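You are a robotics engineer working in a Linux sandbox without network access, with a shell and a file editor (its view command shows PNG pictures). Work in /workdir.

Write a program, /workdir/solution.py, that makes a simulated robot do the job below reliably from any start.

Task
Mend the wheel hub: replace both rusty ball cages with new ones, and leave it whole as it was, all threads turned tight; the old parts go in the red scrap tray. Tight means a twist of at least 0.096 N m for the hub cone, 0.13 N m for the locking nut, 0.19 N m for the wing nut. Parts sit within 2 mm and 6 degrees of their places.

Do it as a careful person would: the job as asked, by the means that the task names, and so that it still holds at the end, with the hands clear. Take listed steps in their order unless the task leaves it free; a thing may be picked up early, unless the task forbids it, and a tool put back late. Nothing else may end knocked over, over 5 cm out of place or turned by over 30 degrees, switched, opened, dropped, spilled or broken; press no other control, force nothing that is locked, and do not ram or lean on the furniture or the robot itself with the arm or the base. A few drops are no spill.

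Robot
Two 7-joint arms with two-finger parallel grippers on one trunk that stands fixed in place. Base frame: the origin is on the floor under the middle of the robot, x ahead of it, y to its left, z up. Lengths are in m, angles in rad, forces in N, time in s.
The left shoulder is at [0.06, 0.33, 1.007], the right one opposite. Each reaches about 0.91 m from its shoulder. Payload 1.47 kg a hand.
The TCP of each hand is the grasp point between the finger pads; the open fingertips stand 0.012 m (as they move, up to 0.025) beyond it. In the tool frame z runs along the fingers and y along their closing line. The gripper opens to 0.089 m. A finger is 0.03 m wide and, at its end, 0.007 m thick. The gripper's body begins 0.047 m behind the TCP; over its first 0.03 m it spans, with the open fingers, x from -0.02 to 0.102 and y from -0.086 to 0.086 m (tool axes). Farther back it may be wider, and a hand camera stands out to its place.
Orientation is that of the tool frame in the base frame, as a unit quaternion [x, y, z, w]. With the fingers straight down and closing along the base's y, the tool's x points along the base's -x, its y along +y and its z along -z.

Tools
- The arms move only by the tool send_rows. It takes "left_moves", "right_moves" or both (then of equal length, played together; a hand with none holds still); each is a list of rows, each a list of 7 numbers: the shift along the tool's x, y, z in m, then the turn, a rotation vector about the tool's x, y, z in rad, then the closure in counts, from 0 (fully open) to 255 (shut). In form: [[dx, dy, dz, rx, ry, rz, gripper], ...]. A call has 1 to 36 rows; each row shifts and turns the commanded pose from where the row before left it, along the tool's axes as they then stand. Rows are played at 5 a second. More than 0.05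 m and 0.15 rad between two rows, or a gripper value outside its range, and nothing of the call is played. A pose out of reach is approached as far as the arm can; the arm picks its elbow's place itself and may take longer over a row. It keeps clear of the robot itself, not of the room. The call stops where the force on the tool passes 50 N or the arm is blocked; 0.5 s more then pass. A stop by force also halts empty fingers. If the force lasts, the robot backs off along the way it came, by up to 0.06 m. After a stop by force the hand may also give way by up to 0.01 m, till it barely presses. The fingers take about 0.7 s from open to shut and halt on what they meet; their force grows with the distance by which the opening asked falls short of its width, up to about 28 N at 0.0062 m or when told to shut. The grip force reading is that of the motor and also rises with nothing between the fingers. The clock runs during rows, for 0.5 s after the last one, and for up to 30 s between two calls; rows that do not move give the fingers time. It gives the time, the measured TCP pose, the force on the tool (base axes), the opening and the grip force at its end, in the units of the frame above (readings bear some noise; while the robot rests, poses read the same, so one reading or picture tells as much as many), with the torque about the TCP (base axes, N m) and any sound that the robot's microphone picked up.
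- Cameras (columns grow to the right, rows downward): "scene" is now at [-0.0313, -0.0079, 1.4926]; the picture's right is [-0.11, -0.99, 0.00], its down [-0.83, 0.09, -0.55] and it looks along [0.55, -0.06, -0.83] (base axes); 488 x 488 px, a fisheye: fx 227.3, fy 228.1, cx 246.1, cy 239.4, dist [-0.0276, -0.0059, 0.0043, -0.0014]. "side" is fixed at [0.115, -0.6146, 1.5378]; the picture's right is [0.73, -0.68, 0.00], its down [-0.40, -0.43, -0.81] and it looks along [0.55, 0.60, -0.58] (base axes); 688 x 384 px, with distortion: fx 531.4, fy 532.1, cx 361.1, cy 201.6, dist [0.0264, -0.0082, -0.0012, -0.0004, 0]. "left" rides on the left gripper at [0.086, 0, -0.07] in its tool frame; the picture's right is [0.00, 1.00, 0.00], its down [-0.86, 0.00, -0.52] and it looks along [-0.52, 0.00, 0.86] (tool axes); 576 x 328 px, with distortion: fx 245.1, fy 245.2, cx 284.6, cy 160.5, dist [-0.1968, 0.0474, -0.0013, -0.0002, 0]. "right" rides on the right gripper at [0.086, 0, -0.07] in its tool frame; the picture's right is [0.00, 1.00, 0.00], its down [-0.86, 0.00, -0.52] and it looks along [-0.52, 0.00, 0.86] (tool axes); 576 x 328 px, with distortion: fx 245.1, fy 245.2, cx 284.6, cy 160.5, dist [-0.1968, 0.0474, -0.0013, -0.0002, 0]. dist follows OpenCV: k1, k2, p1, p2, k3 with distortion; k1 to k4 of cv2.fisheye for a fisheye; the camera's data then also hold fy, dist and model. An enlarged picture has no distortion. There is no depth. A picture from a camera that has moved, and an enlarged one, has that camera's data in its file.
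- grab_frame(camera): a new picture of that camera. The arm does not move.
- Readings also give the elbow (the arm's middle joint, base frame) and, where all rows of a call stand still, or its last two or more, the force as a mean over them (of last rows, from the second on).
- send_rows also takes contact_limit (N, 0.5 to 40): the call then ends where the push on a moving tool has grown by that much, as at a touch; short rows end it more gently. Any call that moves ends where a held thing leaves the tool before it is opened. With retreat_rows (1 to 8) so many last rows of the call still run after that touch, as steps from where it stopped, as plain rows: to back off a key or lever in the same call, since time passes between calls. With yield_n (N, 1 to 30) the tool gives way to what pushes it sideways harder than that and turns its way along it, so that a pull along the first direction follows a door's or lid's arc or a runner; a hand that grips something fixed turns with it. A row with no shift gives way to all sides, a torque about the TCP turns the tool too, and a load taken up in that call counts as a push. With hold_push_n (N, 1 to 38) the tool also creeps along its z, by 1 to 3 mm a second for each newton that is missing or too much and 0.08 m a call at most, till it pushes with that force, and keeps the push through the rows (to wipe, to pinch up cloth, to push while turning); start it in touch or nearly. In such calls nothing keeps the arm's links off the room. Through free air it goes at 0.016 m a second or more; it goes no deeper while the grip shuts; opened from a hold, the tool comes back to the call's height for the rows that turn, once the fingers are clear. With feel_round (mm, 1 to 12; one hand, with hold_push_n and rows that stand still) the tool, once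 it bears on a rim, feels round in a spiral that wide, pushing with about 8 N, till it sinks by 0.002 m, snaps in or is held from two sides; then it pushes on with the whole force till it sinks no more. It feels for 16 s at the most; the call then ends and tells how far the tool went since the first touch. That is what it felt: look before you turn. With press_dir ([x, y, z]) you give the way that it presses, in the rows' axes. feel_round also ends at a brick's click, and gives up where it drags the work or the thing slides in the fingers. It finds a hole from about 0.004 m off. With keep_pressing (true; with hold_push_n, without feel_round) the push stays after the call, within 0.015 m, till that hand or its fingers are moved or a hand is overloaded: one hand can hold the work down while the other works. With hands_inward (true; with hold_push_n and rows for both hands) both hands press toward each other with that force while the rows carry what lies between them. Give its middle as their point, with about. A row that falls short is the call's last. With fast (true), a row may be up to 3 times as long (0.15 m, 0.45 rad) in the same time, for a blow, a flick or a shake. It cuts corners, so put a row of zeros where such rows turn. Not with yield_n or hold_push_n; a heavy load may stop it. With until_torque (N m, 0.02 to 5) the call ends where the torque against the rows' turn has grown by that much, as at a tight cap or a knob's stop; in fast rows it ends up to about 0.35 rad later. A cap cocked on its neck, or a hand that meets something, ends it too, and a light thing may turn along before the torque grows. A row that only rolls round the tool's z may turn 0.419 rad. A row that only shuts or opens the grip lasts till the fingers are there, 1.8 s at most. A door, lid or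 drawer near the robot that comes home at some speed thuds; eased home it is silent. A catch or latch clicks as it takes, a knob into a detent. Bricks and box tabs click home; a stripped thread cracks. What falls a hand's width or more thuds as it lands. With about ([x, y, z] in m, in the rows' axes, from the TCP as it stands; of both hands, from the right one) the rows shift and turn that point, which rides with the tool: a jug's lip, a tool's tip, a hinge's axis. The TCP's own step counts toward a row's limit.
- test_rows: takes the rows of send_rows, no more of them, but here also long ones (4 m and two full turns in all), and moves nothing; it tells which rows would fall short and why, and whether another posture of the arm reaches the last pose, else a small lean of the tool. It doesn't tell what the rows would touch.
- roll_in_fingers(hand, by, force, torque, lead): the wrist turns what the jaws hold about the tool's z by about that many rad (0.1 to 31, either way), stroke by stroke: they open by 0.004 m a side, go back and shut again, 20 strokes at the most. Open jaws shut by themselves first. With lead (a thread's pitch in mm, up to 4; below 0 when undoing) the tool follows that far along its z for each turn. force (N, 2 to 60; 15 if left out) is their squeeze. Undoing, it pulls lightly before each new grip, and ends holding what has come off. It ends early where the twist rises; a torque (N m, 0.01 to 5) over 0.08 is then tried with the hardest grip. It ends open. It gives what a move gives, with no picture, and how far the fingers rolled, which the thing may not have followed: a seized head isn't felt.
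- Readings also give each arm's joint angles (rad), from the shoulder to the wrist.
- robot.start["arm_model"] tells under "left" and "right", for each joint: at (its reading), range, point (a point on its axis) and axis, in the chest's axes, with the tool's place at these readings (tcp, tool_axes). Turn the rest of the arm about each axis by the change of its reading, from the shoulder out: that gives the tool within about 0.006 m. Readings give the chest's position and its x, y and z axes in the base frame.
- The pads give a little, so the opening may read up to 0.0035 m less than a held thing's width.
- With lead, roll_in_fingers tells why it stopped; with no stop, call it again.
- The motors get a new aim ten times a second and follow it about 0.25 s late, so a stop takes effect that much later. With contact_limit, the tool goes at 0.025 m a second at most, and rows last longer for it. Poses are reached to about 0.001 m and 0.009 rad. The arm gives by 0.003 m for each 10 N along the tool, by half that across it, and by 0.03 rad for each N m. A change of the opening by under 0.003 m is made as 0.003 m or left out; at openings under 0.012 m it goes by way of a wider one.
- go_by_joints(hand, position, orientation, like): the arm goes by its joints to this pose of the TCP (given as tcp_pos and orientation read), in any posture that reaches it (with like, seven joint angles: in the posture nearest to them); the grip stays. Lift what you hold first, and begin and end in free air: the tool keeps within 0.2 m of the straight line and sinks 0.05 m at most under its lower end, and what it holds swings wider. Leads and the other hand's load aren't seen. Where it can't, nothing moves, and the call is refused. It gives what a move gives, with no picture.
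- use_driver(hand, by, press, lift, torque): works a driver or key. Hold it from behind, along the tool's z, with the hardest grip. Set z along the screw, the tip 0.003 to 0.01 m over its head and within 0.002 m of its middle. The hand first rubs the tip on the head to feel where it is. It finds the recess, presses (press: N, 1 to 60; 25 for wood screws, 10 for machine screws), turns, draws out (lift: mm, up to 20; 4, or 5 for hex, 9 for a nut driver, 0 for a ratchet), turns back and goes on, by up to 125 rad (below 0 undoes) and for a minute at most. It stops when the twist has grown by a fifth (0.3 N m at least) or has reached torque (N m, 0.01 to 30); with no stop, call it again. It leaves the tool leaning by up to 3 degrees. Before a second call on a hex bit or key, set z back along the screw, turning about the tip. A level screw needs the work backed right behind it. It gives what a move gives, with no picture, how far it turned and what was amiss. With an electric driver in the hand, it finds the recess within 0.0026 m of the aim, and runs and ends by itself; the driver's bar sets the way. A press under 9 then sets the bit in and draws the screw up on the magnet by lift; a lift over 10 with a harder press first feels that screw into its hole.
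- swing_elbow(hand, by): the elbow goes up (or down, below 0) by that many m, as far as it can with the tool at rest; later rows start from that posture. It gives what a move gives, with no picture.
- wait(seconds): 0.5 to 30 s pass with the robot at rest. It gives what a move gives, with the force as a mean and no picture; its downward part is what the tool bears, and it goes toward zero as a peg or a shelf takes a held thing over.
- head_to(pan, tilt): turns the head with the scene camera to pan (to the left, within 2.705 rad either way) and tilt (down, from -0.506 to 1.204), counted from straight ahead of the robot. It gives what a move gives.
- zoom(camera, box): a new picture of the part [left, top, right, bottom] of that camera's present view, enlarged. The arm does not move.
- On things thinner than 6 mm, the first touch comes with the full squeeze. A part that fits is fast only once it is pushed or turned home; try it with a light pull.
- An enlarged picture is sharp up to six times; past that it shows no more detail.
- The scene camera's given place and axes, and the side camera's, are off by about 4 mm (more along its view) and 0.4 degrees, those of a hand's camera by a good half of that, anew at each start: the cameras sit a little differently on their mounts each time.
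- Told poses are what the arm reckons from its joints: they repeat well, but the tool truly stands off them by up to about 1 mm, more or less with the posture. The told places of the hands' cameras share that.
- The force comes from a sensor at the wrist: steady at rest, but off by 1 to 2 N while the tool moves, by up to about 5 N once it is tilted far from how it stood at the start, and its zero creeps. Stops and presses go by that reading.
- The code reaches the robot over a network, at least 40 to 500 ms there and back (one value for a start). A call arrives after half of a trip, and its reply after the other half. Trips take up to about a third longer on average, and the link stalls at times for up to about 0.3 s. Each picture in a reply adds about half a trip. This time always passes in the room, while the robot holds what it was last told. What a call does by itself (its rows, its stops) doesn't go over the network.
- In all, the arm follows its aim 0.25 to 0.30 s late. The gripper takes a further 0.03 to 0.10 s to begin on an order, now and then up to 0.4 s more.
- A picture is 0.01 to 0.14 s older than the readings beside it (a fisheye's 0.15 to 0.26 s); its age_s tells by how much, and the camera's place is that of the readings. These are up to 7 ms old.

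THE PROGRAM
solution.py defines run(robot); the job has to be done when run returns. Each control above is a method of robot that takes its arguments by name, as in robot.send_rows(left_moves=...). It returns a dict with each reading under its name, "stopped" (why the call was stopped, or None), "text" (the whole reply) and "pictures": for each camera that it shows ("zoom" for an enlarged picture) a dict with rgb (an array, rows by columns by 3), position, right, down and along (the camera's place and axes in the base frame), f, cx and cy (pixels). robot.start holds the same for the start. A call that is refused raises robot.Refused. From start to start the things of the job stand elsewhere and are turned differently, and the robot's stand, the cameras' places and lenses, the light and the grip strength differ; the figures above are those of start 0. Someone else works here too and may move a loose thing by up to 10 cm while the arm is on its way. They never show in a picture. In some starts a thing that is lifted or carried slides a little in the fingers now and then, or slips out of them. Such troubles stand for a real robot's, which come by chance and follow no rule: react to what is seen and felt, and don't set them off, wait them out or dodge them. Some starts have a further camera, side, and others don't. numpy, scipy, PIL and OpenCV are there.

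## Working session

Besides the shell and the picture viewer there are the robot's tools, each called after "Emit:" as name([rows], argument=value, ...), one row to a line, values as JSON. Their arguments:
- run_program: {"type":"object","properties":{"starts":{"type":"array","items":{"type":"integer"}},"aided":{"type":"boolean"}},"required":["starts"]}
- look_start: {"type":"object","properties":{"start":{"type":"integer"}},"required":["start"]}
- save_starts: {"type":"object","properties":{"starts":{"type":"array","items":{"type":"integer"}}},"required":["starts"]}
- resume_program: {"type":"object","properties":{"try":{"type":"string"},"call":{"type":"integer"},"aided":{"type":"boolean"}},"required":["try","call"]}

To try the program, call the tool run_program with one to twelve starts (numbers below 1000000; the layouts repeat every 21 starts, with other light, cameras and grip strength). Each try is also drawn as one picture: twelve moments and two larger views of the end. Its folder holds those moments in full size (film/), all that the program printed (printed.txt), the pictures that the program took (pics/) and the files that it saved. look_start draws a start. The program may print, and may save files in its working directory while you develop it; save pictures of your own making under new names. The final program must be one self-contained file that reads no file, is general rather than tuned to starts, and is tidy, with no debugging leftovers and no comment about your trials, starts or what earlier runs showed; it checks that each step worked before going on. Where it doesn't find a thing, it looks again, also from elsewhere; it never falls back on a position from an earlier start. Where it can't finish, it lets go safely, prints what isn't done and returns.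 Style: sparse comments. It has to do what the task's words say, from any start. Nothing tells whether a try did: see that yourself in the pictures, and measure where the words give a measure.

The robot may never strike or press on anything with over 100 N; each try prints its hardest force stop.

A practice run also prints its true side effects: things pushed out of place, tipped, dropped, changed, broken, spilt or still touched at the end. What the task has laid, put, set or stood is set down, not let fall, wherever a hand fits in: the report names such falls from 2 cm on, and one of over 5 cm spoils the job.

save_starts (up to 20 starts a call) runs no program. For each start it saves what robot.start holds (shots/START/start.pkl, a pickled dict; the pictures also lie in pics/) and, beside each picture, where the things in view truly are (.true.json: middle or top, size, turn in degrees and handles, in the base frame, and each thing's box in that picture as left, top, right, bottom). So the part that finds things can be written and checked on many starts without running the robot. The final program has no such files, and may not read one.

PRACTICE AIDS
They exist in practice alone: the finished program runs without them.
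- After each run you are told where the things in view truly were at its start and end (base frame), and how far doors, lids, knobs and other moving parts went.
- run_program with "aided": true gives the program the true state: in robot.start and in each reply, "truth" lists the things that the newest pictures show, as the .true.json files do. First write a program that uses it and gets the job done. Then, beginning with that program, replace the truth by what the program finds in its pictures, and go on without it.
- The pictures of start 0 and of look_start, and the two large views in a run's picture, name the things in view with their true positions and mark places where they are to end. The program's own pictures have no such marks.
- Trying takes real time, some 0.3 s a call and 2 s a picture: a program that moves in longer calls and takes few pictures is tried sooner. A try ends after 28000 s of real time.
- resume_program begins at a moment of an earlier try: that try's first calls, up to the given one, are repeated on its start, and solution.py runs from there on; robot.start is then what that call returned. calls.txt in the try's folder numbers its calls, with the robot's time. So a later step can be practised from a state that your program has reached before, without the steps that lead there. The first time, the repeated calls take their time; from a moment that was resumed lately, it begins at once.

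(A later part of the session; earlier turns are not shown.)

```bash
cd /workdir && cat dev/main.py
```

```text
"""Mends the wheel hub with the left arm: strips it, swaps both ball cages and builds it up again."""
from contextlib import suppress
from dataclasses import dataclass, replace
from functools import partial
from typing import Callable, Optional

import cv2
import numpy as np
from scipy.spatial.transform import Rotation as Rot

TURN = 2 * np.pi
UP = np.array([0.0, 0.0, 1.0])
SHOULDER = np.array([0.06, 0.33, 1.007])
ARM_LENGTH = 0.646  # from the shoulder to the wrist
WRIST_BEHIND, WRIST_ASIDE = 0.247, 0.076  # from the TCP
RIGHT_REST = np.array([0.33, -0.42, 1.12])
FINGERTIPS = np.array([0.0, 0.0, 0.025])
OPEN = 0.0895
PITCH = 0.001
EASY = 0.5  # the wrist turns from about this yaw, counted from the arm's bearing, to nearly a full turn

# Heights over the board.
PLATE_TOP = 0.012
PEDESTAL = 0.012
TRAY_FLOOR = 0.004
AXLE_TOP = 0.178
CRUISE = 0.205

# Places about the jig, x away from the robot: where to try parking a part, and where to look for one.
PARKING = [(-0.115, 0.06), (-0.115, 0.0), (-0.115, -0.06), (-0.035, 0.2), (-0.035, 0.28),
           (-0.125, 0.195), (-0.125, 0.3), (-0.11, 0.37), (-0.11, -0.3), (0.0, -0.33)]
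LOOKOUTS = [(x, y) for x in (-0.09, 0.02) for y in (-0.34, -0.17, 0.0, 0.17, 0.34)]


class Trouble(Exception):
    """The job can't go on."""


class OutOfReach(Trouble):
    """The arm fell short of a pose."""


class Slipped(Exception):
    """The held part has left the fingers."""


def at(point, height):
    return np.array([point[0], point[1], height])


def apart(a, b):
    return np.linalg.norm(np.asarray(a)[..., :2] - np.asarray(b)[..., :2], axis=-1)


def rotate(points, angle):
    c, s = np.cos(angle), np.sin(angle)
    return np.asarray(points) @ np.array([[c, s], [-s, c]])


def bearing(point):
    return np.arctan2(point[1] - SHOULDER[1], point[0] - SHOULDER[0])


def nearest(angle, target, period=TURN):
    return angle + period * round((target - angle) / period)


def facing(yaw, lean=0.0):
    """Fingers down, camera on the side opposite to yaw; a positive lean brings the camera underneath."""
    return Rot.from_euler('z', yaw) * Rot.from_quat([0, 1, 0, 0]) * Rot.from_euler('y', -lean)


def within_reach(tcp, rotation):
    """Draws a place for the TCP in toward the shoulder as far as the arm's length asks."""
    axis = rotation.apply(UP)
    inward = at(SHOULDER - tcp, 0) / apart(SHOULDER, tcp)
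    for drawn in np.arange(0, 0.4, 0.0005):
        span = tcp + drawn * inward - WRIST_BEHIND * axis - SHOULDER
        if np.hypot(span @ axis, np.linalg.norm(np.cross(span, axis)) - WRIST_ASIDE) < ARM_LENGTH:
            break
    return tcp + drawn * inward


def limited(vector, length):
    return (vector * length / max(np.linalg.norm(vector), length)).round(4)


def ramp(x, zero, one):
    return np.clip((x - zero) / (one - zero), 0, 1)


# Colours take the log ratios of red and of blue to green, less those of the wooden board.
def blue(r, b):
    return ramp(b - r, 0.35, 0.55) * ramp(r, -0.12, -0.22)


def red(r, b):
    return ramp(r, 0.2, 0.35) * ramp(r + b, 0.15, 0.3)


def steel(r, b):
    return ramp(b - r, 0.1, 0.28) * ramp(r, -0.3, -0.2) * ramp(r, 0.08, 0.0)


def brass(r, b):
    return ramp(-b - r, 0.06, 0.25)


def steel_or_brass(r, b):
    return np.maximum(steel(r, b), brass(r, b))


def pale(r, b):
    return ramp(b - r, 0.0, 0.12) * ramp(r, -0.3, -0.2)


def rust(r, b):
    return ramp(r, 0.15, 0.3) * ramp(b, 0.1, 0.0) * ramp(r + b, 0.05, 0.15)


def bare_wood(r, b):
    return ramp(np.hypot(r, b), 0.2, 0.12)


def disc(radius, sides=32):
    angles = np.arange(sides) * TURN / sides
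    return radius * np.column_stack([np.cos(angles), np.sin(angles)])


def box(length, width, x=0.0):
    return np.array([[1, 1], [-1, 1], [-1, -1], [1, -1]]) * [length / 2, width / 2] + [x, 0]


@dataclass(eq=False)
class Shape:
    colour: Callable
    prisms: list  # outline, bottom and top of each, from the lowest up
    face: float  # height of the face with the hole
    hole: float
    period: float = 0.0
    from_afar: Optional['Shape'] = None


@dataclass(eq=False)
class Grasp:
    lean: float
    point: np.ndarray  # the middle of the part's underside, in the tool frame

    @classmethod
    def pinch(cls, height, lean=0.0, finger=FINGERTIPS, ahead=0.0):
        """The grasp that has this point of the fingers so high up the part."""
        lean = np.radians(lean)
        return cls(lean, finger - facing(0, lean).inv().apply([ahead, 0, height]))


@dataclass
class Thread:
    turns: float  # from the first bite to tight
    twist: float  # wrist torque that makes sure of tight, rubbing included
    stroke: float
    gap: float  # opening at which the fingers can turn round the nut


@dataclass(eq=False)
class Part:
    name: str
    shape: Shape
    width: float
    seat: float
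    grasp: Grasp
    thread: Optional[Thread] = None
    mouth: float = 0.0  # height at which the axle enters its hole
    place: Optional[np.ndarray] = None  # where it stands while it is off the axle
    home: Optional[np.ndarray] = None  # where it can be put back
    yaw: float = 0.0
    undone: float = 0.0  # turns
    sight_error: Optional[np.ndarray] = None


HEXAGON = disc(0.017 / np.sqrt(3), 6)
WINGS = ([(box(0.009, 0.004, x), 0.003, 0.018) for x in (-0.0135, 0.0135)]
         + [(box(0.011, 0.004, x), 0.01, 0.022) for x in (-0.0235, 0.0235)])
FLANGES = [(disc(0.026), 0, 0.009), (disc(0.026), 0.063, 0.066), (disc(0.017), 0.066, 0.072)]
BALLS = Shape(pale, [(disc(0.0017) + ball, 0.0045, 0.0045) for ball in disc(0.0101, 10)], 0.0045, 0.001, TURN / 10)
RUSTY_CAGE = Shape(rust, [(disc(0.013), 0.002, 0.004)], 0.004, 0.0065)
NEW_CAGE = replace(RUSTY_CAGE, colour=steel_or_brass, from_afar=BALLS)

# A leaning hand clears the axle's tip; a finger's corner reaches the cage that lies sunk in the shell.
FROM_SIDE = Grasp.pinch(0.003, 40, np.array([0.004, 0, 0.0189]))
FROM_CUP = Grasp.pinch(0.003, -70, np.array([-0.015, 0, 0.0249]), ahead=-0.003)
FROM_ABOVE = Grasp.pinch(-0.001)

WING_NUT = Part('wing nut', Shape(steel, [(disc(0.0094), 0, 0.014)] + WINGS, 0.014, 0.0045, np.pi),
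                0.019, 0.154, Grasp.pinch(0.0015), Thread(6.1, 0.36, np.pi, 0.075))
LOCKING_NUT = Part('locking nut', Shape(brass, [(HEXAGON, 0, 0.008)], 0.008, 0.0045, TURN / 6),
                   0.017, 0.146, Grasp.pinch(0.001), Thread(6.0, 0.29, TURN * 5 / 6, 0.027))
DUST_SHIELD = Part('dust shield', Shape(steel, [(disc(0.0175), 0, 0.013)], 0.013, 0.005),
                   0.035, 0.133, Grasp.pinch(0.001), mouth=0.011)
HUB_CONE = Part('hub cone', Shape(steel, [(disc(0.011), 0, 0.005), (HEXAGON, 0.005, 0.014)], 0.014, 0.0045, TURN / 6),
                0.017, 0.128, Grasp.pinch(0.0065), Thread(3.0, 0.2, TURN * 5 / 6, 0.027))
HUB_SHELL = Part('hub shell', Shape(steel, FLANGES, 0.072, 0.0135),
                 0.052, 0.055, Grasp.pinch(0.0645, 40, np.array([0, 0, 0.0103])))
OLD_UPPER = Part('upper rusty cage', RUSTY_CAGE, 0.026, 0.124, FROM_CUP)
OLD_LOWER = Part('lower rusty cage', RUSTY_CAGE, 0.026, 0.052, FROM_SIDE)
NEW_LOWER = Part('new lower cage', NEW_CAGE, 0.026, 0.052, FROM_SIDE)
NEW_UPPER = Part('new upper cage', NEW_CAGE, 0.026, 0.127, FROM_ABOVE)


class View:
    """A picture of the hand's camera that can be laid out flat at any height."""

    def __init__(self, picture, wood=None, hidden=()):
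        self.picture = picture
        self.camera = np.array(picture['position'])
        log = np.log(cv2.GaussianBlur(picture['rgb'].astype(np.float32), (0, 0), 1.0) + 4)
        self.chroma = log[..., ::2] - log[..., 1:2]
        self.neutral = np.median(self.chroma, axis=(0, 1)) if wood is None else wood
        self.chroma -= self.neutral
        mask = np.zeros(log.shape[:2], np.uint8)
        for corners in hidden:
            cv2.fillConvexPoly(mask, cv2.convexHull(self.project(corners).astype(np.int32)), 1)
        self.chroma[mask > 0] = np.nan

    def project(self, points):
        picture = self.picture
        axes = np.array([picture['right'], picture['down'], picture['along']])
        local = (points - self.camera) @ axes.T
        rays = local[..., :2] / np.maximum(local[..., 2:], 0.01)
        k1, k2 = picture.get('dist', (0, 0))[:2]
        r2 = np.minimum((rays ** 2).sum(-1, keepdims=True), 4)
        pixels = picture['f'] * (1 + k1 * r2 + k2 * r2 ** 2) * rays + [picture['cx'], picture['cy']]
        return pixels.astype(np.float32)

    @staticmethod
    def grid(centre, half, cell):
        steps = np.arange(-round(half / cell), round(half / cell) + 1) * cell
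        x, y = np.meshgrid(steps, steps, indexing='ij')
        return np.stack([x, y, 0 * x], -1) + centre

    def flat(self, centre, half, cell):
        """Red and blue ratios on a level square, rows along x; NaN where it isn't seen."""
        pixels = self.project(self.grid(centre, half, cell))
        chroma = cv2.remap(self.chroma, pixels, None, cv2.INTER_LINEAR, borderValue=(np.nan, np.nan))
        return chroma[..., 0], chroma[..., 1]

    def share(self, colour, centre, half):
        values = colour(*self.flat(centre, half, 0.001))
        return np.nanmean(values) if np.isfinite(values).any() else 0.0

    def rectangles(self, colour, centre, half):
        """Middle, length, width and direction of each four-cornered patch of a colour, the largest first."""
        cell = half / 300
        mask = (np.nan_to_num(colour(*self.flat(centre, half, cell))) > 0.5).astype(np.uint8)
        mask = cv2.morphologyEx(mask, cv2.MORPH_OPEN, np.ones((5, 5), np.uint8))
        outlines, _ = cv2.findContours(mask, cv2.RETR_EXTERNAL, cv2.CHAIN_APPROX_SIMPLE)
        for hull in sorted(map(cv2.convexHull, outlines), key=cv2.contourArea, reverse=True):
            middle, (a, b), angle = cv2.minAreaRect(hull[..., ::-1].copy())
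            if cv2.contourArea(hull) > 0.75 * a * b:
                yield (centre + at(np.array(middle) * cell - half, 0), max(a, b) * cell, min(a, b) * cell,
                       np.radians(angle + (90 if b > a else 0)))

    def template(self, shape, foot, yaw, cell):
        """Weights for a shape as seen from here: positive on its top faces, negative round its outline."""
        eye = self.camera - foot
        reach = round((max(np.abs(outline).max() for outline, _, _ in shape.prisms) + 0.012) / cell)

        def pixels(outline, height):
            seen = eye[:2] + (rotate(outline, yaw) - eye[:2]) * (eye[2] - shape.face) / (eye[2] - height)
            return np.round((seen[:, ::-1] / cell + reach) * 16).astype(np.int32)

        body, top = np.zeros((2, 2 * reach + 1, 2 * reach + 1), np.uint8)
        for outline, low, high in shape.prisms:
            hull = cv2.convexHull(np.vstack([pixels(outline, low), pixels(outline, high)]))
            cv2.fillConvexPoly(body, hull, 1, shift=4)
            cv2.fillConvexPoly(top, hull, 0, shift=4)
            cv2.fillConvexPoly(top, pixels(outline, high), 1, shift=4)
        cv2.fillConvexPoly(top, pixels(disc(shape.hole), shape.face), 0, shift=4)
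        around = (body == 0) & (cv2.distanceTransform(1 - body, cv2.DIST_L2, 3) * cell < 0.003)
        return (top / top.sum() - around / around.sum()).astype(np.float32)

    def match(self, shape, foot, half, cell, allowed=None):
        """Score up to 1, place and yaw of the best fit of an upright shape near foot."""
        places = self.grid(foot, half, cell)
        barred = 0 if allowed is None else ~allowed(places)
        yaws = np.arange(0, shape.period or 0.1, 0.1)
        templates = [self.template(shape, foot, yaw, cell) for yaw in yaws]
        span = (len(places) // 2 + len(templates[0]) // 2) * cell
        image = np.nan_to_num(shape.colour(*self.flat(foot + shape.face * UP, span, cell)))
        scores = np.array([cv2.matchTemplate(image, each, cv2.TM_CCORR) - barred for each in templates])
        best = np.unravel_index(scores.argmax(), scores.shape)
        return scores[best], places[best[1:]], yaws[best[0]]


class Arm:
    """Moves a point that rides with the tool. Moves are queued with to() and played with run()."""

    def __init__(self, robot):
        self.robot, self.reply = robot, robot.start
        self.point = np.zeros(3)
        self.closure, self.holding, self.path = 0, False, []
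        self.lean = 0.0
        self.sync(bearing(self.position) + 2.0)

    def read(self, name):
        return np.array(self.reply[f'left_{name}'], float)

    @property
    def rotation(self):
        return Rot.from_quat(self.read('orientation'))

    @property
    def position(self):
        return self.read('tcp_pos') + self.rotation.apply(self.point)

    @property
    def width(self):
        return float(self.read('gripper_width'))

    def sync(self, rough_yaw):
        """Goes on from the measured pose."""
        self.aim, self.aim_rotation, self.target = self.read('tcp_pos'), self.rotation, self.position
        across = self.rotation.apply([0, 1, 0])
        self.yaw = nearest(np.arctan2(-across[0], across[1]), rough_yaw)
        forward, _, down = Rot.from_euler('z', -self.yaw).apply(self.rotation.apply([0, 0, 1]))
        lean = np.arctan2(forward, -down)
        if abs(lean - self.lean) > 0.04:
            self.lean = lean

    def ride(self, point):
        self.target = self.target + facing(self.yaw, self.lean).apply(point - self.point)
        self.point = point

    def still(self, rows):
        """Begins a call with rows that stand still."""
        self.path = [(self.aim, self.aim_rotation, self.closure, self.yaw)] * rows
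        return self

    def jaws(self, opening):
        self.holding = False
        self.closure = int(np.clip(round(255 * (1 - opening / OPEN)), 0, 255))
        return self.still(1)

    def to(self, target=None, yaw=None, lean=None, step=0.035, turn=0.41):
        start = np.array([*self.target, self.yaw, self.lean])
        self.target = self.target if target is None else target
        self.yaw = self.yaw if yaw is None else yaw
        self.lean = self.lean if lean is None else lean
        end = np.array([*self.target, self.yaw, self.lean])
        distance, angle = np.linalg.norm((end - start)[:3]), np.linalg.norm((end - start)[3:])
        if start[4] or end[4] or distance > 0.005:
            turn = 0.125
        rows = max(1, distance / step, angle / turn)
        for pose in np.linspace(start, end, int(np.ceil(rows - 1e-6)) + 1)[1:]:
            rotation = facing(*pose[3:])
            tcp = within_reach(pose[:3] - rotation.apply(self.point), rotation)
            self.path.append((tcp, rotation, self.closure, pose[3]))
        return self

    def row(self, tcp, rotation, closure):
        """The step to a pose, cut to what a row may do; the next row makes up for the rest."""
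        shift = self.aim_rotation.inv().apply(tcp - self.aim)
        turn = (self.aim_rotation.inv() * rotation).as_rotvec()
        if abs(turn[2]) > 0.149:
            shift, turn = limited(shift, 0.001), limited(turn * UP, 0.418)
        else:
            shift, turn = limited(shift, 0.049), limited(turn, 0.149)
< truncated lines 368-649 >
..., direction = self.tray
        local = rotate((places - middle)[..., :2], -direction)
        return (np.abs(local) < np.array([0.06, 0.045]) + margin).all(-1)

    def vacant(self, part, places):
        """Places on the board where this part can be."""
        x, y = np.moveaxis(rotate(places[..., :2] - self.origin, -self.heading), -1, 0)
        free = (x > -0.175) & (x < 0.095) & (np.abs(y) < 0.425)
        for other in self.parts:
            if other is not part and other.place is not None:
                free &= apart(places, other.place) > 0.022
        return free & ~self.in_tray(places, 0.012) if part.shape is RUSTY_CAGE else free

    def inspect(self, part):
        """Looks closely where the part should stand; gives the hand's yaw, the place seen and the part's yaw."""
        arm = self.arm
        yaw = self.best_yaw(part.place)
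        face = part.place + part.shape.face * UP
        arm.ride(FINGERTIPS)
        arm.jaws(max(part.width + 0.02, 0.05))
        self.travel(face + 0.04 * UP, yaw)
        view = self.look(face, 0.04)
        score, place, turned = view.match(part.shape, part.place, 0.014, 0.0002, partial(self.vacant, part))
        return (yaw, place, turned) if score > 0.4 else None

    def confirm(self, part):
        """Brings the part's place up to date if it stands near it."""
        for _ in range(3):
            seen = self.inspect(part)
            if seen is None:
                return False
            yaw, place, part.yaw = seen
            errors = [each.sight_error for each in self.parts if each.sight_error is not None]
            error = part.sight_error if part.sight_error is not None else np.mean(errors or [(0, 0)], axis=0)
            before, part.place = part.place, place - at(rotate(error, yaw), 0)
            if apart(before, part.place) < 0.005:
                return True
        return False

    def search(self, part, guess, level=0.0):
        """Looks all over the board for a part, from near the guess outward, then from the other side."""
        for yaw in (EASY, np.pi):
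            for spot in self.lookouts(guess):
                foot = spot + level * UP
                self.hover(spot, bearing(spot) + yaw)
                view = self.look(foot + part.shape.face * UP, 0.085)
                shape = part.shape.from_afar or part.shape
                score, part.place, _ = view.match(shape, foot, 0.1, 0.0006, partial(self.vacant, part))
                if score > 0.27 and self.confirm(part):
                    return
        part.place = None
        raise Trouble(f'the {part.name} is not to be seen')

    def find_new_cages(self, *cages):
        guess = self.tray[0] + at(rotate((-0.08, 0), self.heading), 0)
        for cage in cages:
            self.search(cage, guess, PEDESTAL)
            guess = cage.home = cage.place

    def free_spot(self):
        for offset in PARKING:
            spot = self.on_board(offset)
            if all(part.place is None or apart(spot, part.place) > 0.05 for part in self.parts):
                self.hover(spot)
                if self.look(spot, 0.06).share(bare_wood, spot, 0.024) > 0.97:
                    return spot
        raise Trouble('there is no room on the board')

    # Parts on the board

    def set_down(self, part, spot, lean=0.0):
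        arm = self.arm
        self.travel(spot + 0.02 * UP, self.best_yaw(spot, lean), lean)
        arm.lower(spot[2] - 0.012, careful=0.018)
        part.place = at(arm.position, spot[2])
        self.release(part)
        seen = self.inspect(part)
        if seen is None or apart(seen[1], part.place) > 0.006:
            self.search(part, part.place)
        else:
            yaw, place, part.yaw = seen
            part.sight_error = rotate((place - part.place)[:2], -yaw)

    def pick(self, part):
        """Takes a part up from the board or its pedestal, wherever it stands by now."""
        arm, blocked = self.arm, []
        for _ in range(6):
            if not self.confirm(part):
                self.search(part, part.place)
            grasp, place = part.grasp, part.place
            if part.shape in (NEW_CAGE, RUSTY_CAGE) and place[2] < self.board + PEDESTAL / 2:
                grasp = FROM_ABOVE
            else:
                part.home = place
            yaw = self.best_yaw(place, grasp.lean, part, blocked)
            if not self.reach(place, yaw, grasp, part.width + 0.014):
                blocked.append(yaw)
            elif self.grip(part, place):
                self.carry(part)
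                arm.to(arm.target + 0.03 * UP, step=0.01).run()
                return
            self.release(part)
        raise Trouble(f'the {part.name} gives no hold')

    def scrap(self, cage):
        """Sets the held cage down in the tray, where the hand has to stand more upright."""
        arm = self.arm
        yaw, lean = (np.pi, -np.radians(50)) if arm.lean < 0 else (0.3, min(arm.lean, np.radians(22)))
        for attempt in range(4):
            if attempt:
                self.find_tray(yaw, lean)
            middle, direction = self.tray
            ends = [middle + at(rotate((side * 0.022, 0), direction), 0) for side in (1, -1)]
            spot = sorted(ends, key=lambda end: -apart(end, self.axle))[self.scrapped]
            self.travel(spot + 0.035 * UP, bearing(spot) + yaw, lean)
            if self.look().share(red, middle, 0.035) > 0.75:
                arm.lower(spot[2], careful=0.015)
                if arm.position[2] < spot[2] + 0.017 and self.in_tray(arm.position, -0.008):
                    self.release(cage)
                    return
        raise Trouble('the tray takes no cage')

    def count_scrap(self):
        self.find_tray()
        middle = self.tray[0]
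        view = self.look(middle, 0.07)
        found = []

        def allowed(places):
            return np.all([self.in_tray(places, 0)] + [apart(places, each) > 0.015 for each in found], axis=0)

        for _ in range(2):
            score, place, _ = view.match(RUSTY_CAGE, middle, 0.07, 0.0005, allowed)
            if score > 0.5:
                found.append(place)
        return len(found)

    # Parts on the axle

    def stroke_range(self, nut):
        middle = bearing(self.axle) + np.pi + EASY / 2
        return middle - nut.thread.stroke / 2, middle + nut.thread.stroke / 2

    def nut_place(self, nut):
        return self.on_axle(nut.seat + PITCH * np.clip(nut.undone, 0, nut.thread.turns))

    def regrip(self, nut, yaw, settle=False):
        arm = self.arm
        arm.ride(nut.grasp.point)
        arm.jaws(nut.thread.gap).to(self.nut_place(nut), yaw).run()
        if settle:
            arm.settle()
        if not self.grip(nut, self.nut_place(nut)):
            raise Trouble(f'the {nut.name} gives no hold on the axle')

    def lift_off(self, part):
        self.carry(part)
        for _ in range(2):
            if not self.arm.to(at(self.arm.target, self.board + CRUISE), step=0.005).run(contact_limit=10):
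                return
        raise Trouble(f'the {part.name} does not come off the axle')

    def unscrew(self, nut):
        """Undoes the gripped nut stroke by stroke, until it follows a light pull."""
        arm, thread = self.arm, nut.thread
        low, high = self.stroke_range(nut)
        if not nut.undone:
            arm.to(yaw=arm.yaw + 0.15, turn=0.05).run()
        middles = []
        while nut.undone < thread.turns + 4:
            start = arm.position
            nut.undone += (high - arm.yaw) / TURN
            end = at(arm.target, self.nut_place(nut)[2])
            arm.to(end, high)
            pull = nut.undone > thread.turns
            if pull:
                arm.to(end + 0.0025 * UP).to()
            arm.run()
            if pull and arm.position[2] > end[2] + 0.0013 and arm.read('ft_force')[2] > -2:
                return
            if thread.stroke == np.pi and 0.9 < nut.undone < 4:
                # Half a turn carries the hand evenly round the true axis.
                middles.append((start + arm.position)[:2] / 2)
                self.axle = np.mean(middles, axis=0)
            self.regrip(nut, low)
        raise Trouble(f'the {nut.name} does not come undone')

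    def take(self, part):
        """Grips a part where it sits on the axle, lifts it off, and tells whether it was there."""
        arm, grasp = self.arm, part.grasp
        place, yaw = self.on_axle(part.seat), bearing(self.axle) + EASY
        if part.thread:
            period = part.shape.period
            place, yaw = self.nut_place(part), nearest(part.yaw, self.stroke_range(part)[0] + period / 2 - 0.3, period)
        if grasp is FROM_CUP:
            arm.ride(grasp.point)
            arm.jaws(0.03)
            self.travel(place + 0.005 * UP, bearing(self.axle) + np.pi, grasp.lean)
            arm.settle()
            arm.lower(place[2] - 0.003, limit=2)
        elif self.reach(place, yaw, grasp, part.width + 0.013):
            arm.settle()
        if arm.position[2] > place[2] + 0.002 or not self.grip(part, place):
            self.release(part)
            return False
        if part.thread:
            self.unscrew(part)
            part.yaw = arm.yaw
        self.lift_off(part)
        return True

    def fetch(self, part):
        """Gets hold of a part: where it is known to stand, else on the axle, else wherever it has got to."""
        if part.place is None:
            if self.take(part):
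                return
            self.follow_jig()
            if self.take(part):
                return
            self.search(part, self.axle)
        self.pick(part)

    def strip(self, part):
        """Takes a part off the axle: a rusty cage goes in the tray, any other onto the board."""
        arm, rusty = self.arm, part.shape is RUSTY_CAGE
        spot = None if rusty else self.free_spot()
        for _ in range(5):
            try:
                self.fetch(part)
                if not rusty:
                    return self.set_down(part, spot, arm.lean)
                self.scrap(part)
            except Slipped:
                self.held = None
                if apart(arm.position, self.axle) < 0.02:
                    continue
            last_seen = arm.position
            if rusty and self.count_scrap() > self.scrapped:
                self.scrapped += 1
                return
            self.search(part, last_seen)
        raise Trouble(f'the {part.name} keeps getting away')

    def slide_on(self, part):
        """Lowers the held part along the axle as far as it goes and tells whether that is far enough."""
        arm = self.arm
        rest, yaw = self.on_axle(part.seat), bearing(self.axle) + EASY
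        if part.thread:
            part.undone = part.thread.turns
            rest, yaw = self.nut_place(part), self.stroke_range(part)[1]
        self.travel(self.on_axle(AXLE_TOP + 0.02), yaw, arm.lean)
        entry = self.on_axle(AXLE_TOP - part.mouth)
        borne = arm.to(entry + 0.004 * UP, step=0.004).run(contact_limit=3)
        if not borne:
            arm.settle()
            arm.to(entry - 0.005 * UP, step=0.001)
            borne = arm.lower(rest[2] - 0.012, careful=0.018, limit=3.5)
        for spiral in (3, 6):
            if arm.position[2] < rest[2] + 0.009:
                break
            arm.still(5).run(hold_push_n=8, feel_round=spiral, press_dir=arm.rotation.inv().apply(-UP).tolist())
            if arm.position[2] > rest[2] + 0.003:
                borne = arm.lower(rest[2] - 0.012, careful=0.018, limit=3.5)
        return borne and abs(arm.position[2] - rest[2]) < 0.009 and apart(arm.position, self.axle) < 0.006

    def tighten(self, nut):
        """Screws the nut down in long strokes, and in small steps once the twist rises."""
        arm, thread = self.arm, nut.thread
        period = nut.shape.period
        low, high = self.stroke_range(nut)
        self.regrip(nut, arm.yaw, settle=True)
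        zero = arm.read('wrist_torque')[2]
        twist, careful = 0.0, 0
        while nut.undone > -4 and twist < thread.twist:
            if arm.yaw < low + (-0.3 if careful else 0.25):
                self.regrip(nut, arm.yaw + period * np.floor((high + 0.3 - arm.yaw) / period))
            before = arm.yaw
            if careful:
                step = 0.1 if twist < 0.15 else 0.05 if twist < 0.27 else 0.025
                arm.to(yaw=arm.yaw - step, turn=0.05).run()
                twist = arm.read('wrist_torque')[2] - zero
                careful = 4 if twist > 0.09 else careful - 1
            else:
                start = at(arm.target, self.nut_place(nut)[2])
                if nut.undone > thread.turns - 1.4:
                    start = start - 0.0012 * UP
                    arm.to(start).run()
                arm.to(start - PITCH * (arm.yaw - low) / TURN * UP, low, turn=0.27)
                careful = 4 if arm.run(until_torque=0.12) else 0
            nut.undone -= (before - arm.yaw) / TURN
        self.release(nut, 0.05)
        if twist < thread.twist:
            raise Trouble(f'the {nut.name} does not get tight')
        if nut.undone > 0.7:
            raise Trouble(f'the {nut.name} is tight {nut.undone:.1f} turns short of its seat')

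    def fit(self, part):
        arm = self.arm
        for _ in range(6):
            try:
                self.fetch(part)
                if arm.lean == part.grasp.lean and self.slide_on(part):
                    break
                self.set_down(part, part.home, arm.lean)
                self.follow_jig()
            except Slipped:
                self.held = None
                if apart(arm.position, self.axle) > 0.02:
                    self.search(part, arm.position)
                elif arm.position[2] < self.board + AXLE_TOP - 0.004:
                    break
        else:
            raise Trouble(f'the {part.name} does not go on the axle')
        self.held = None
        self.tighten(part) if part.thread else self.release(part)

    def stand_clear(self):
        """Puts down whatever is still held and takes the hand away."""
        arm = self.arm
        if self.origin is None:
            return
        if self.held and apart(arm.position, self.axle) > 0.02:
            arm.lower(self.board - 0.012)
        elif self.held:
            arm.lower(self.board + self.held.seat - 0.005)
        arm.jaws(arm.width + 0.014)
        arm.ride(FINGERTIPS)
        self.travel(at(self.on_board((-0.2, 0.1)), self.board + 0.28), bearing(self.axle) + 2 * EASY)


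def run(robot):
    job = Job(robot)
    steps = job.steps()
    try:
        while steps:
            steps[0][1]()
            steps.pop(0)
        print('The hub is mended.')
    except (Trouble, Slipped, robot.Refused) as trouble:
        print(f'Stopped: {trouble}. Not done: {", ".join(name for name, _ in steps)}.')
    try:
        job.stand_clear()
    except (Trouble, Slipped, robot.Refused) as trouble:
        print(f'The hand may not be clear: {trouble}.')
```

```bash
cd /workdir && cat dev/wrap.py dev/build.py dev/tw1.py; ls runs | tail -30
```

```text
# ---- development wrapper ----
import pickle as _pk, time as _time, traceback as _tb
_real_run = run
class _Dev:
    SAVE = True
    def __init__(s, robot):
        s.r = robot; s.Refused = robot.Refused; s.start = robot.start; s.f = open('log.txt', 'w'); s.n = 0; s.t = 0; s.job = None
        s.dy = (9, -9); s.q7 = (9, -9); s.truth = {}; s.seen = {}; s.rel = None; s.relname = None; s.events = []; s.calls = 0; s.last = robot.start
    def log(s, *a, loud=False):
        l = '%4.0f ' % s.t + ' '.join(map(str, a)); s.f.write(l + '\n'); s.f.flush()
        if loud: s.events.append(l[:200])
    def ref(s):
        j = s.job
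        return np.zeros(3) if j is None or j.axle is None else at(j.axle, j.board)
    def mm(s, p): return '[%s]' % ' '.join('%.1f' % v for v in (np.array(p) - s.ref()[:len(p)]) * 1000)
    def note(s, r):
        s.t = r.get('time', s.t); s.calls += 1
        T = [t for t in r.get('truth', []) if 'centre' in t]
        j = s.job
        if j is None or 'left_tcp_pos' not in r: return
        held = j.held.name if j.held else None
        tn = None if not held else 'rusty ball cage' if 'rusty' in held else 'new ball cage' if 'new' in held else held
        tcp = np.array(r['left_tcp_pos']); R = Rot.from_quat(r['left_orientation']); wp = tcp + R.apply(j.arm.point)
        for t in T:
            c = np.array(t['centre'])
            if t['name'] in ('red scrap tray', 'axle jig', 'hub shell', 'wing nut', 'locking nut', 'dust shield', 'hub cone') and t['name'] != tn:
                o = s.seen.get(t['name'])
                if o is not None and apart(c, o) > (0.0015 if 'jig' in t['name'] else 0.005): s.log('** MOVED', t['name'], s.mm(o), s.mm(c), t['yaw'], t['tilt'], 'hand', s.mm(wp), loud=True)
                s.seen[t['name']] = c
        if held != s.relname: s.rel, s.relname = None, held
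        if held:
            s.seen.pop(tn, None)
            c = [t for t in T if t['name'] == tn]
            if c:
                t = min(c, key=lambda t: np.linalg.norm(np.array(t['centre']) - wp)); d = np.array(t['centre']) - wp
                rel = R.inv().apply(d)
                if np.linalg.norm(d) < 0.045:
                    if s.rel is None: s.rel = rel; s.log('   in hand', held, (d * 1000).round(1), 'tilt', t['tilt'])
                    elif abs(R.apply(rel - s.rel)[2]) > 0.0016 or np.linalg.norm(rel - s.rel) > 0.0035:
                        s.log('** SLIDE', held, ((rel - s.rel) * 1000).round(1), 'tilt', t['tilt'], 'w', r['left_gripper_width'], 'at', s.mm(wp), loud=True); s.rel = rel
        s.T = T
    def send_rows(s, **k):
        r = s.r.send_rows(**k); s.note(r)
        if 'left_moves' in k and s.job:
            wp = np.array(r['left_tcp_pos']) + Rot.from_quat(r['left_orientation']).apply(s.job.arm.point)
            dy = s.job.arm.yaw - (bearing(r['left_tcp_pos']) + r['left_joint angles'][6] + np.pi)
            if len(k['left_moves']) < 36 and not r['stopped']: s.dy = (min(s.dy[0], dy), max(s.dy[1], dy)); s.q7 = (min(s.q7[0], r['left_joint angles'][6]), max(s.q7[1], r['left_joint angles'][6]))
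            snd = [l for l in r['text'].split('\n') if any(w in l for w in ('crack', 'thud', 'click', 'first touch', 'out of reach'))and not l.startswith('truth')]
            s.log('     .', len(k['left_moves']), ' '.join('%s=%s' % (a[:7], b) for a, b in k.items() if a not in ('left_moves', 'press_dir')), s.mm(wp), 'yaw %.2f' % s.job.arm.yaw, 'w%.1f' % (r['left_gripper_width'] * 1000), 'F', r['left_ft_force'], 'Tz', r['left_wrist_torque'][2], 'q', np.round(r['left_joint angles'], 1), 'ez %.2f' % r['left_elbow'][2], (r['stopped'] or '')[:70], *snd, loud=any('first touch' not in l for l in snd) or k.get('feel_round') == 6)
        return r
    def go_by_joints(s, **k):
        r = s.r.go_by_joints(**k); s.note(r); s.log('   by joints', r['left_tcp_pos'], r['left_joint angles'], r['left_elbow'], r['stopped'], loud=s.t > 30); return r
    def keep(s, r, cam):
        s.t = r.get('time', s.t); a = s.job.arm; s.calls += 1
        pic = dict(r['pictures'][cam], tcp=a.read('tcp_pos'), quat=a.rotation.as_quat(), truth=r.get('truth'), width=a.width, wood=s.job.wood, axle=s.job.axle, board=s.job.board)
        s.T = [t for t in r.get('truth', []) if 'centre' in t]
        if s.SAVE: _pk.dump(pic, open('p%03d.pkl' % s.n, 'wb'))
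        s.log('   picture', s.n, cam); s.n += 1
        return r
    def zoom(s, **k): return s.keep(s.r.zoom(**k), 'zoom')
    def grab_frame(s, **k): return s.keep(s.r.grab_frame(**k), k['camera'])
    def __getattr__(s, n): return getattr(s.r, n)
def _trace(cls, name, dev, loud=False):
    f = getattr(cls, name)
    def g(self, *a, **k):
        tag = name + ' ' + ' '.join(x.name for x in a if isinstance(x, Part))
        dev.log('>', tag, loud=loud and dev.t > 60)
        try: out = f(self, *a, **k)
        except Slipped: dev.log('** SLIPPED in', tag, dev.mm(dev.job.arm.position), loud=name in ('take', 'pick', 'scrap', 'slide_on', 'set_down')); raise
        extra = ''
        for x in a:
            if isinstance(x, Part):
                tn = 'rusty ball cage' if 'rusty' in x.name else 'new ball cage' if 'new' in x.name else x.name
                extra = 'place %s undone %.2f err %s true %s' % (None if x.place is None else dev.mm(x.place), x.undone, None if x.sight_error is None else (x.sight_error * 1000).round(1), [(dev.mm(t['centre']), t['yaw'], t['tilt']) for t in getattr(dev, 'T', []) if t['name'] == tn])
        dev.log('<', tag, '' if out is None or isinstance(out, (View, Grasp, tuple)) else out, extra, loud=out is False and name in ('slide_on', 'take', 'reach', 'grip'))
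        if name == 'tighten': dev.turns.append('%.2f' % a[0].undone)
        return out
    setattr(cls, name, g)
def run(robot):
    np.set_printoptions(suppress=True)
    dev = _Dev(robot); dev.turns = []; t0 = _time.time()
    init = Job.__init__
    def hook(self, r): init(self, r); dev.job = self
    Job.__init__ = hook
    for n in 'follow_jig find_hub find_tray confirm search free_spot set_down pick scrap count_scrap unscrew take slide_on tighten strip fit reach grip'.split(): _trace(Job, n, dev, loud=n in ('search', 'follow_jig'))
    m = View.match
    def match(self, shape, *a, **k):
        o = m(self, shape, *a, **k); dev.log('   match %.2f' % o[0], dev.mm(o[1]), 'yaw %.1f' % o[2]); return o
    View.match = match
    sh = View.share
    def share(self, colour, *a):
        o = sh(self, colour, *a); dev.log('   share', colour.__name__, '%.3f' % o); return o
    View.share = share
    st = Job.steps
    def steps(self):
        out = []
        for i, (name, f) in enumerate(st(self)):
            def g(f=f, i=i, name=name):
                a = self.arm
                state = dict(job={k: getattr(self, k) for k in 'wood axle board heading tray scrapped origin jig_yaw'.split()}, parts=[{k: getattr(p, k) for k in 'place home yaw undone sight_error'.split()} for p in self.parts], arm=dict(point=a.point, closure=a.closure, lean=a.lean, yaw=a.yaw, aim=a.aim, target=a.target), rot=a.aim_rotation.as_quat(), step=i, call=dev.calls, first={k: v for k, v in self.first_view.picture.items() if k != 'rgb'}, pose=(self.first_pose[0], self.first_pose[1].as_quat()))
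                _pk.dump(state, open('state%02d.pk' % i, 'wb')); dev.log('=== STEP', i, name, 'call', dev.calls, 'axle', None if self.axle is None else (self.axle * 1000).round(1), self.board); f()
            out.append((name, g))
        if 'STATE' in globals():
            S = _pk.loads(STATE); self.__dict__.update(S['job']); self.arm.__dict__.update(S['arm']); self.arm.aim_rotation = Rot.from_quat(S['rot'])
            for p, d in zip(self.parts, S['parts']): p.__dict__.update(d)
            dev.calls = S['call']; out = out[S['step']:globals().get('UNTIL')]
        return out
    Job.steps = steps
    if 'STATE' in globals():
        S = _pk.loads(STATE); dev.start = dict(robot.start, pictures={'left': dict(S['first'], rgb=np.ones((328, 576, 3), np.uint8))})
        def hook2(self, r): hook(self, r); self.first_pose = S['pose'][0], Rot.from_quat(S['pose'][1])
        Job.__init__ = hook2
    if 'TWEAK' in globals(): TWEAK(dev)
    try: _real_run(dev)
    except Exception: print(_tb.format_exc()[-900:]); dev.log(_tb.format_exc())
    print('\n'.join(dev.events[:14])); print('turns', dev.turns, 'calls', dev.calls, 'pics', dev.n, 'dy %.1f %.1f' % dev.dy, 'q7 %.2f %.2f' % dev.q7, 'time %.0f real %.0f' % (dev.t, _time.time() - t0))
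"""build.py [state.pk [until]] [-t tweak.py]"""
import sys
a=sys.argv[1:]; s=open('/workdir/dev/main.py').read()+open('/workdir/dev/wrap.py').read()
if '-t' in a:
    i=a.index('-t'); s+='\n'+open(a[i+1]).read(); del a[i:i+2]
if a:
    import pickle; b=open(a[0],'rb').read(); s+='\nSTATE = %r\n'%b; print('resume at call',pickle.loads(b)['call'])
    if len(a)>1: s+='UNTIL = %s\n'%a[1]
open('/workdir/solution.py','w').write(s)
def TWEAK(dev):
    f = dev.send_rows
    def g(**k):
        print(np.array(k['left_moves']).round(3).tolist()); print(dev.last['left_joint angles'], dev.last['left_elbow'])
        t = dev.r.test_rows(left_moves=k['left_moves']); print(t['text'][:900])
        r = f(**k); print('\n'.join(l for l in r['text'].split('\n') if not l.startswith(('truth', 'right', 'chest')))[:1500]); raise SystemError
    dev.send_rows = g
020_start3
020_start4
020_start5
020_start6
020_start7
020_start8
020_start9
021_start11
021_start12
022_start0
023_start11
023_start12
024_start12
025_start11
026_start1
026_start11
026_start12
026_start16
026_start17
026_start2
027_start21
027_start22
027_start26
027_start27
027_start28
027_start29
027_start31
027_start34
027_start35
027_start41
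```

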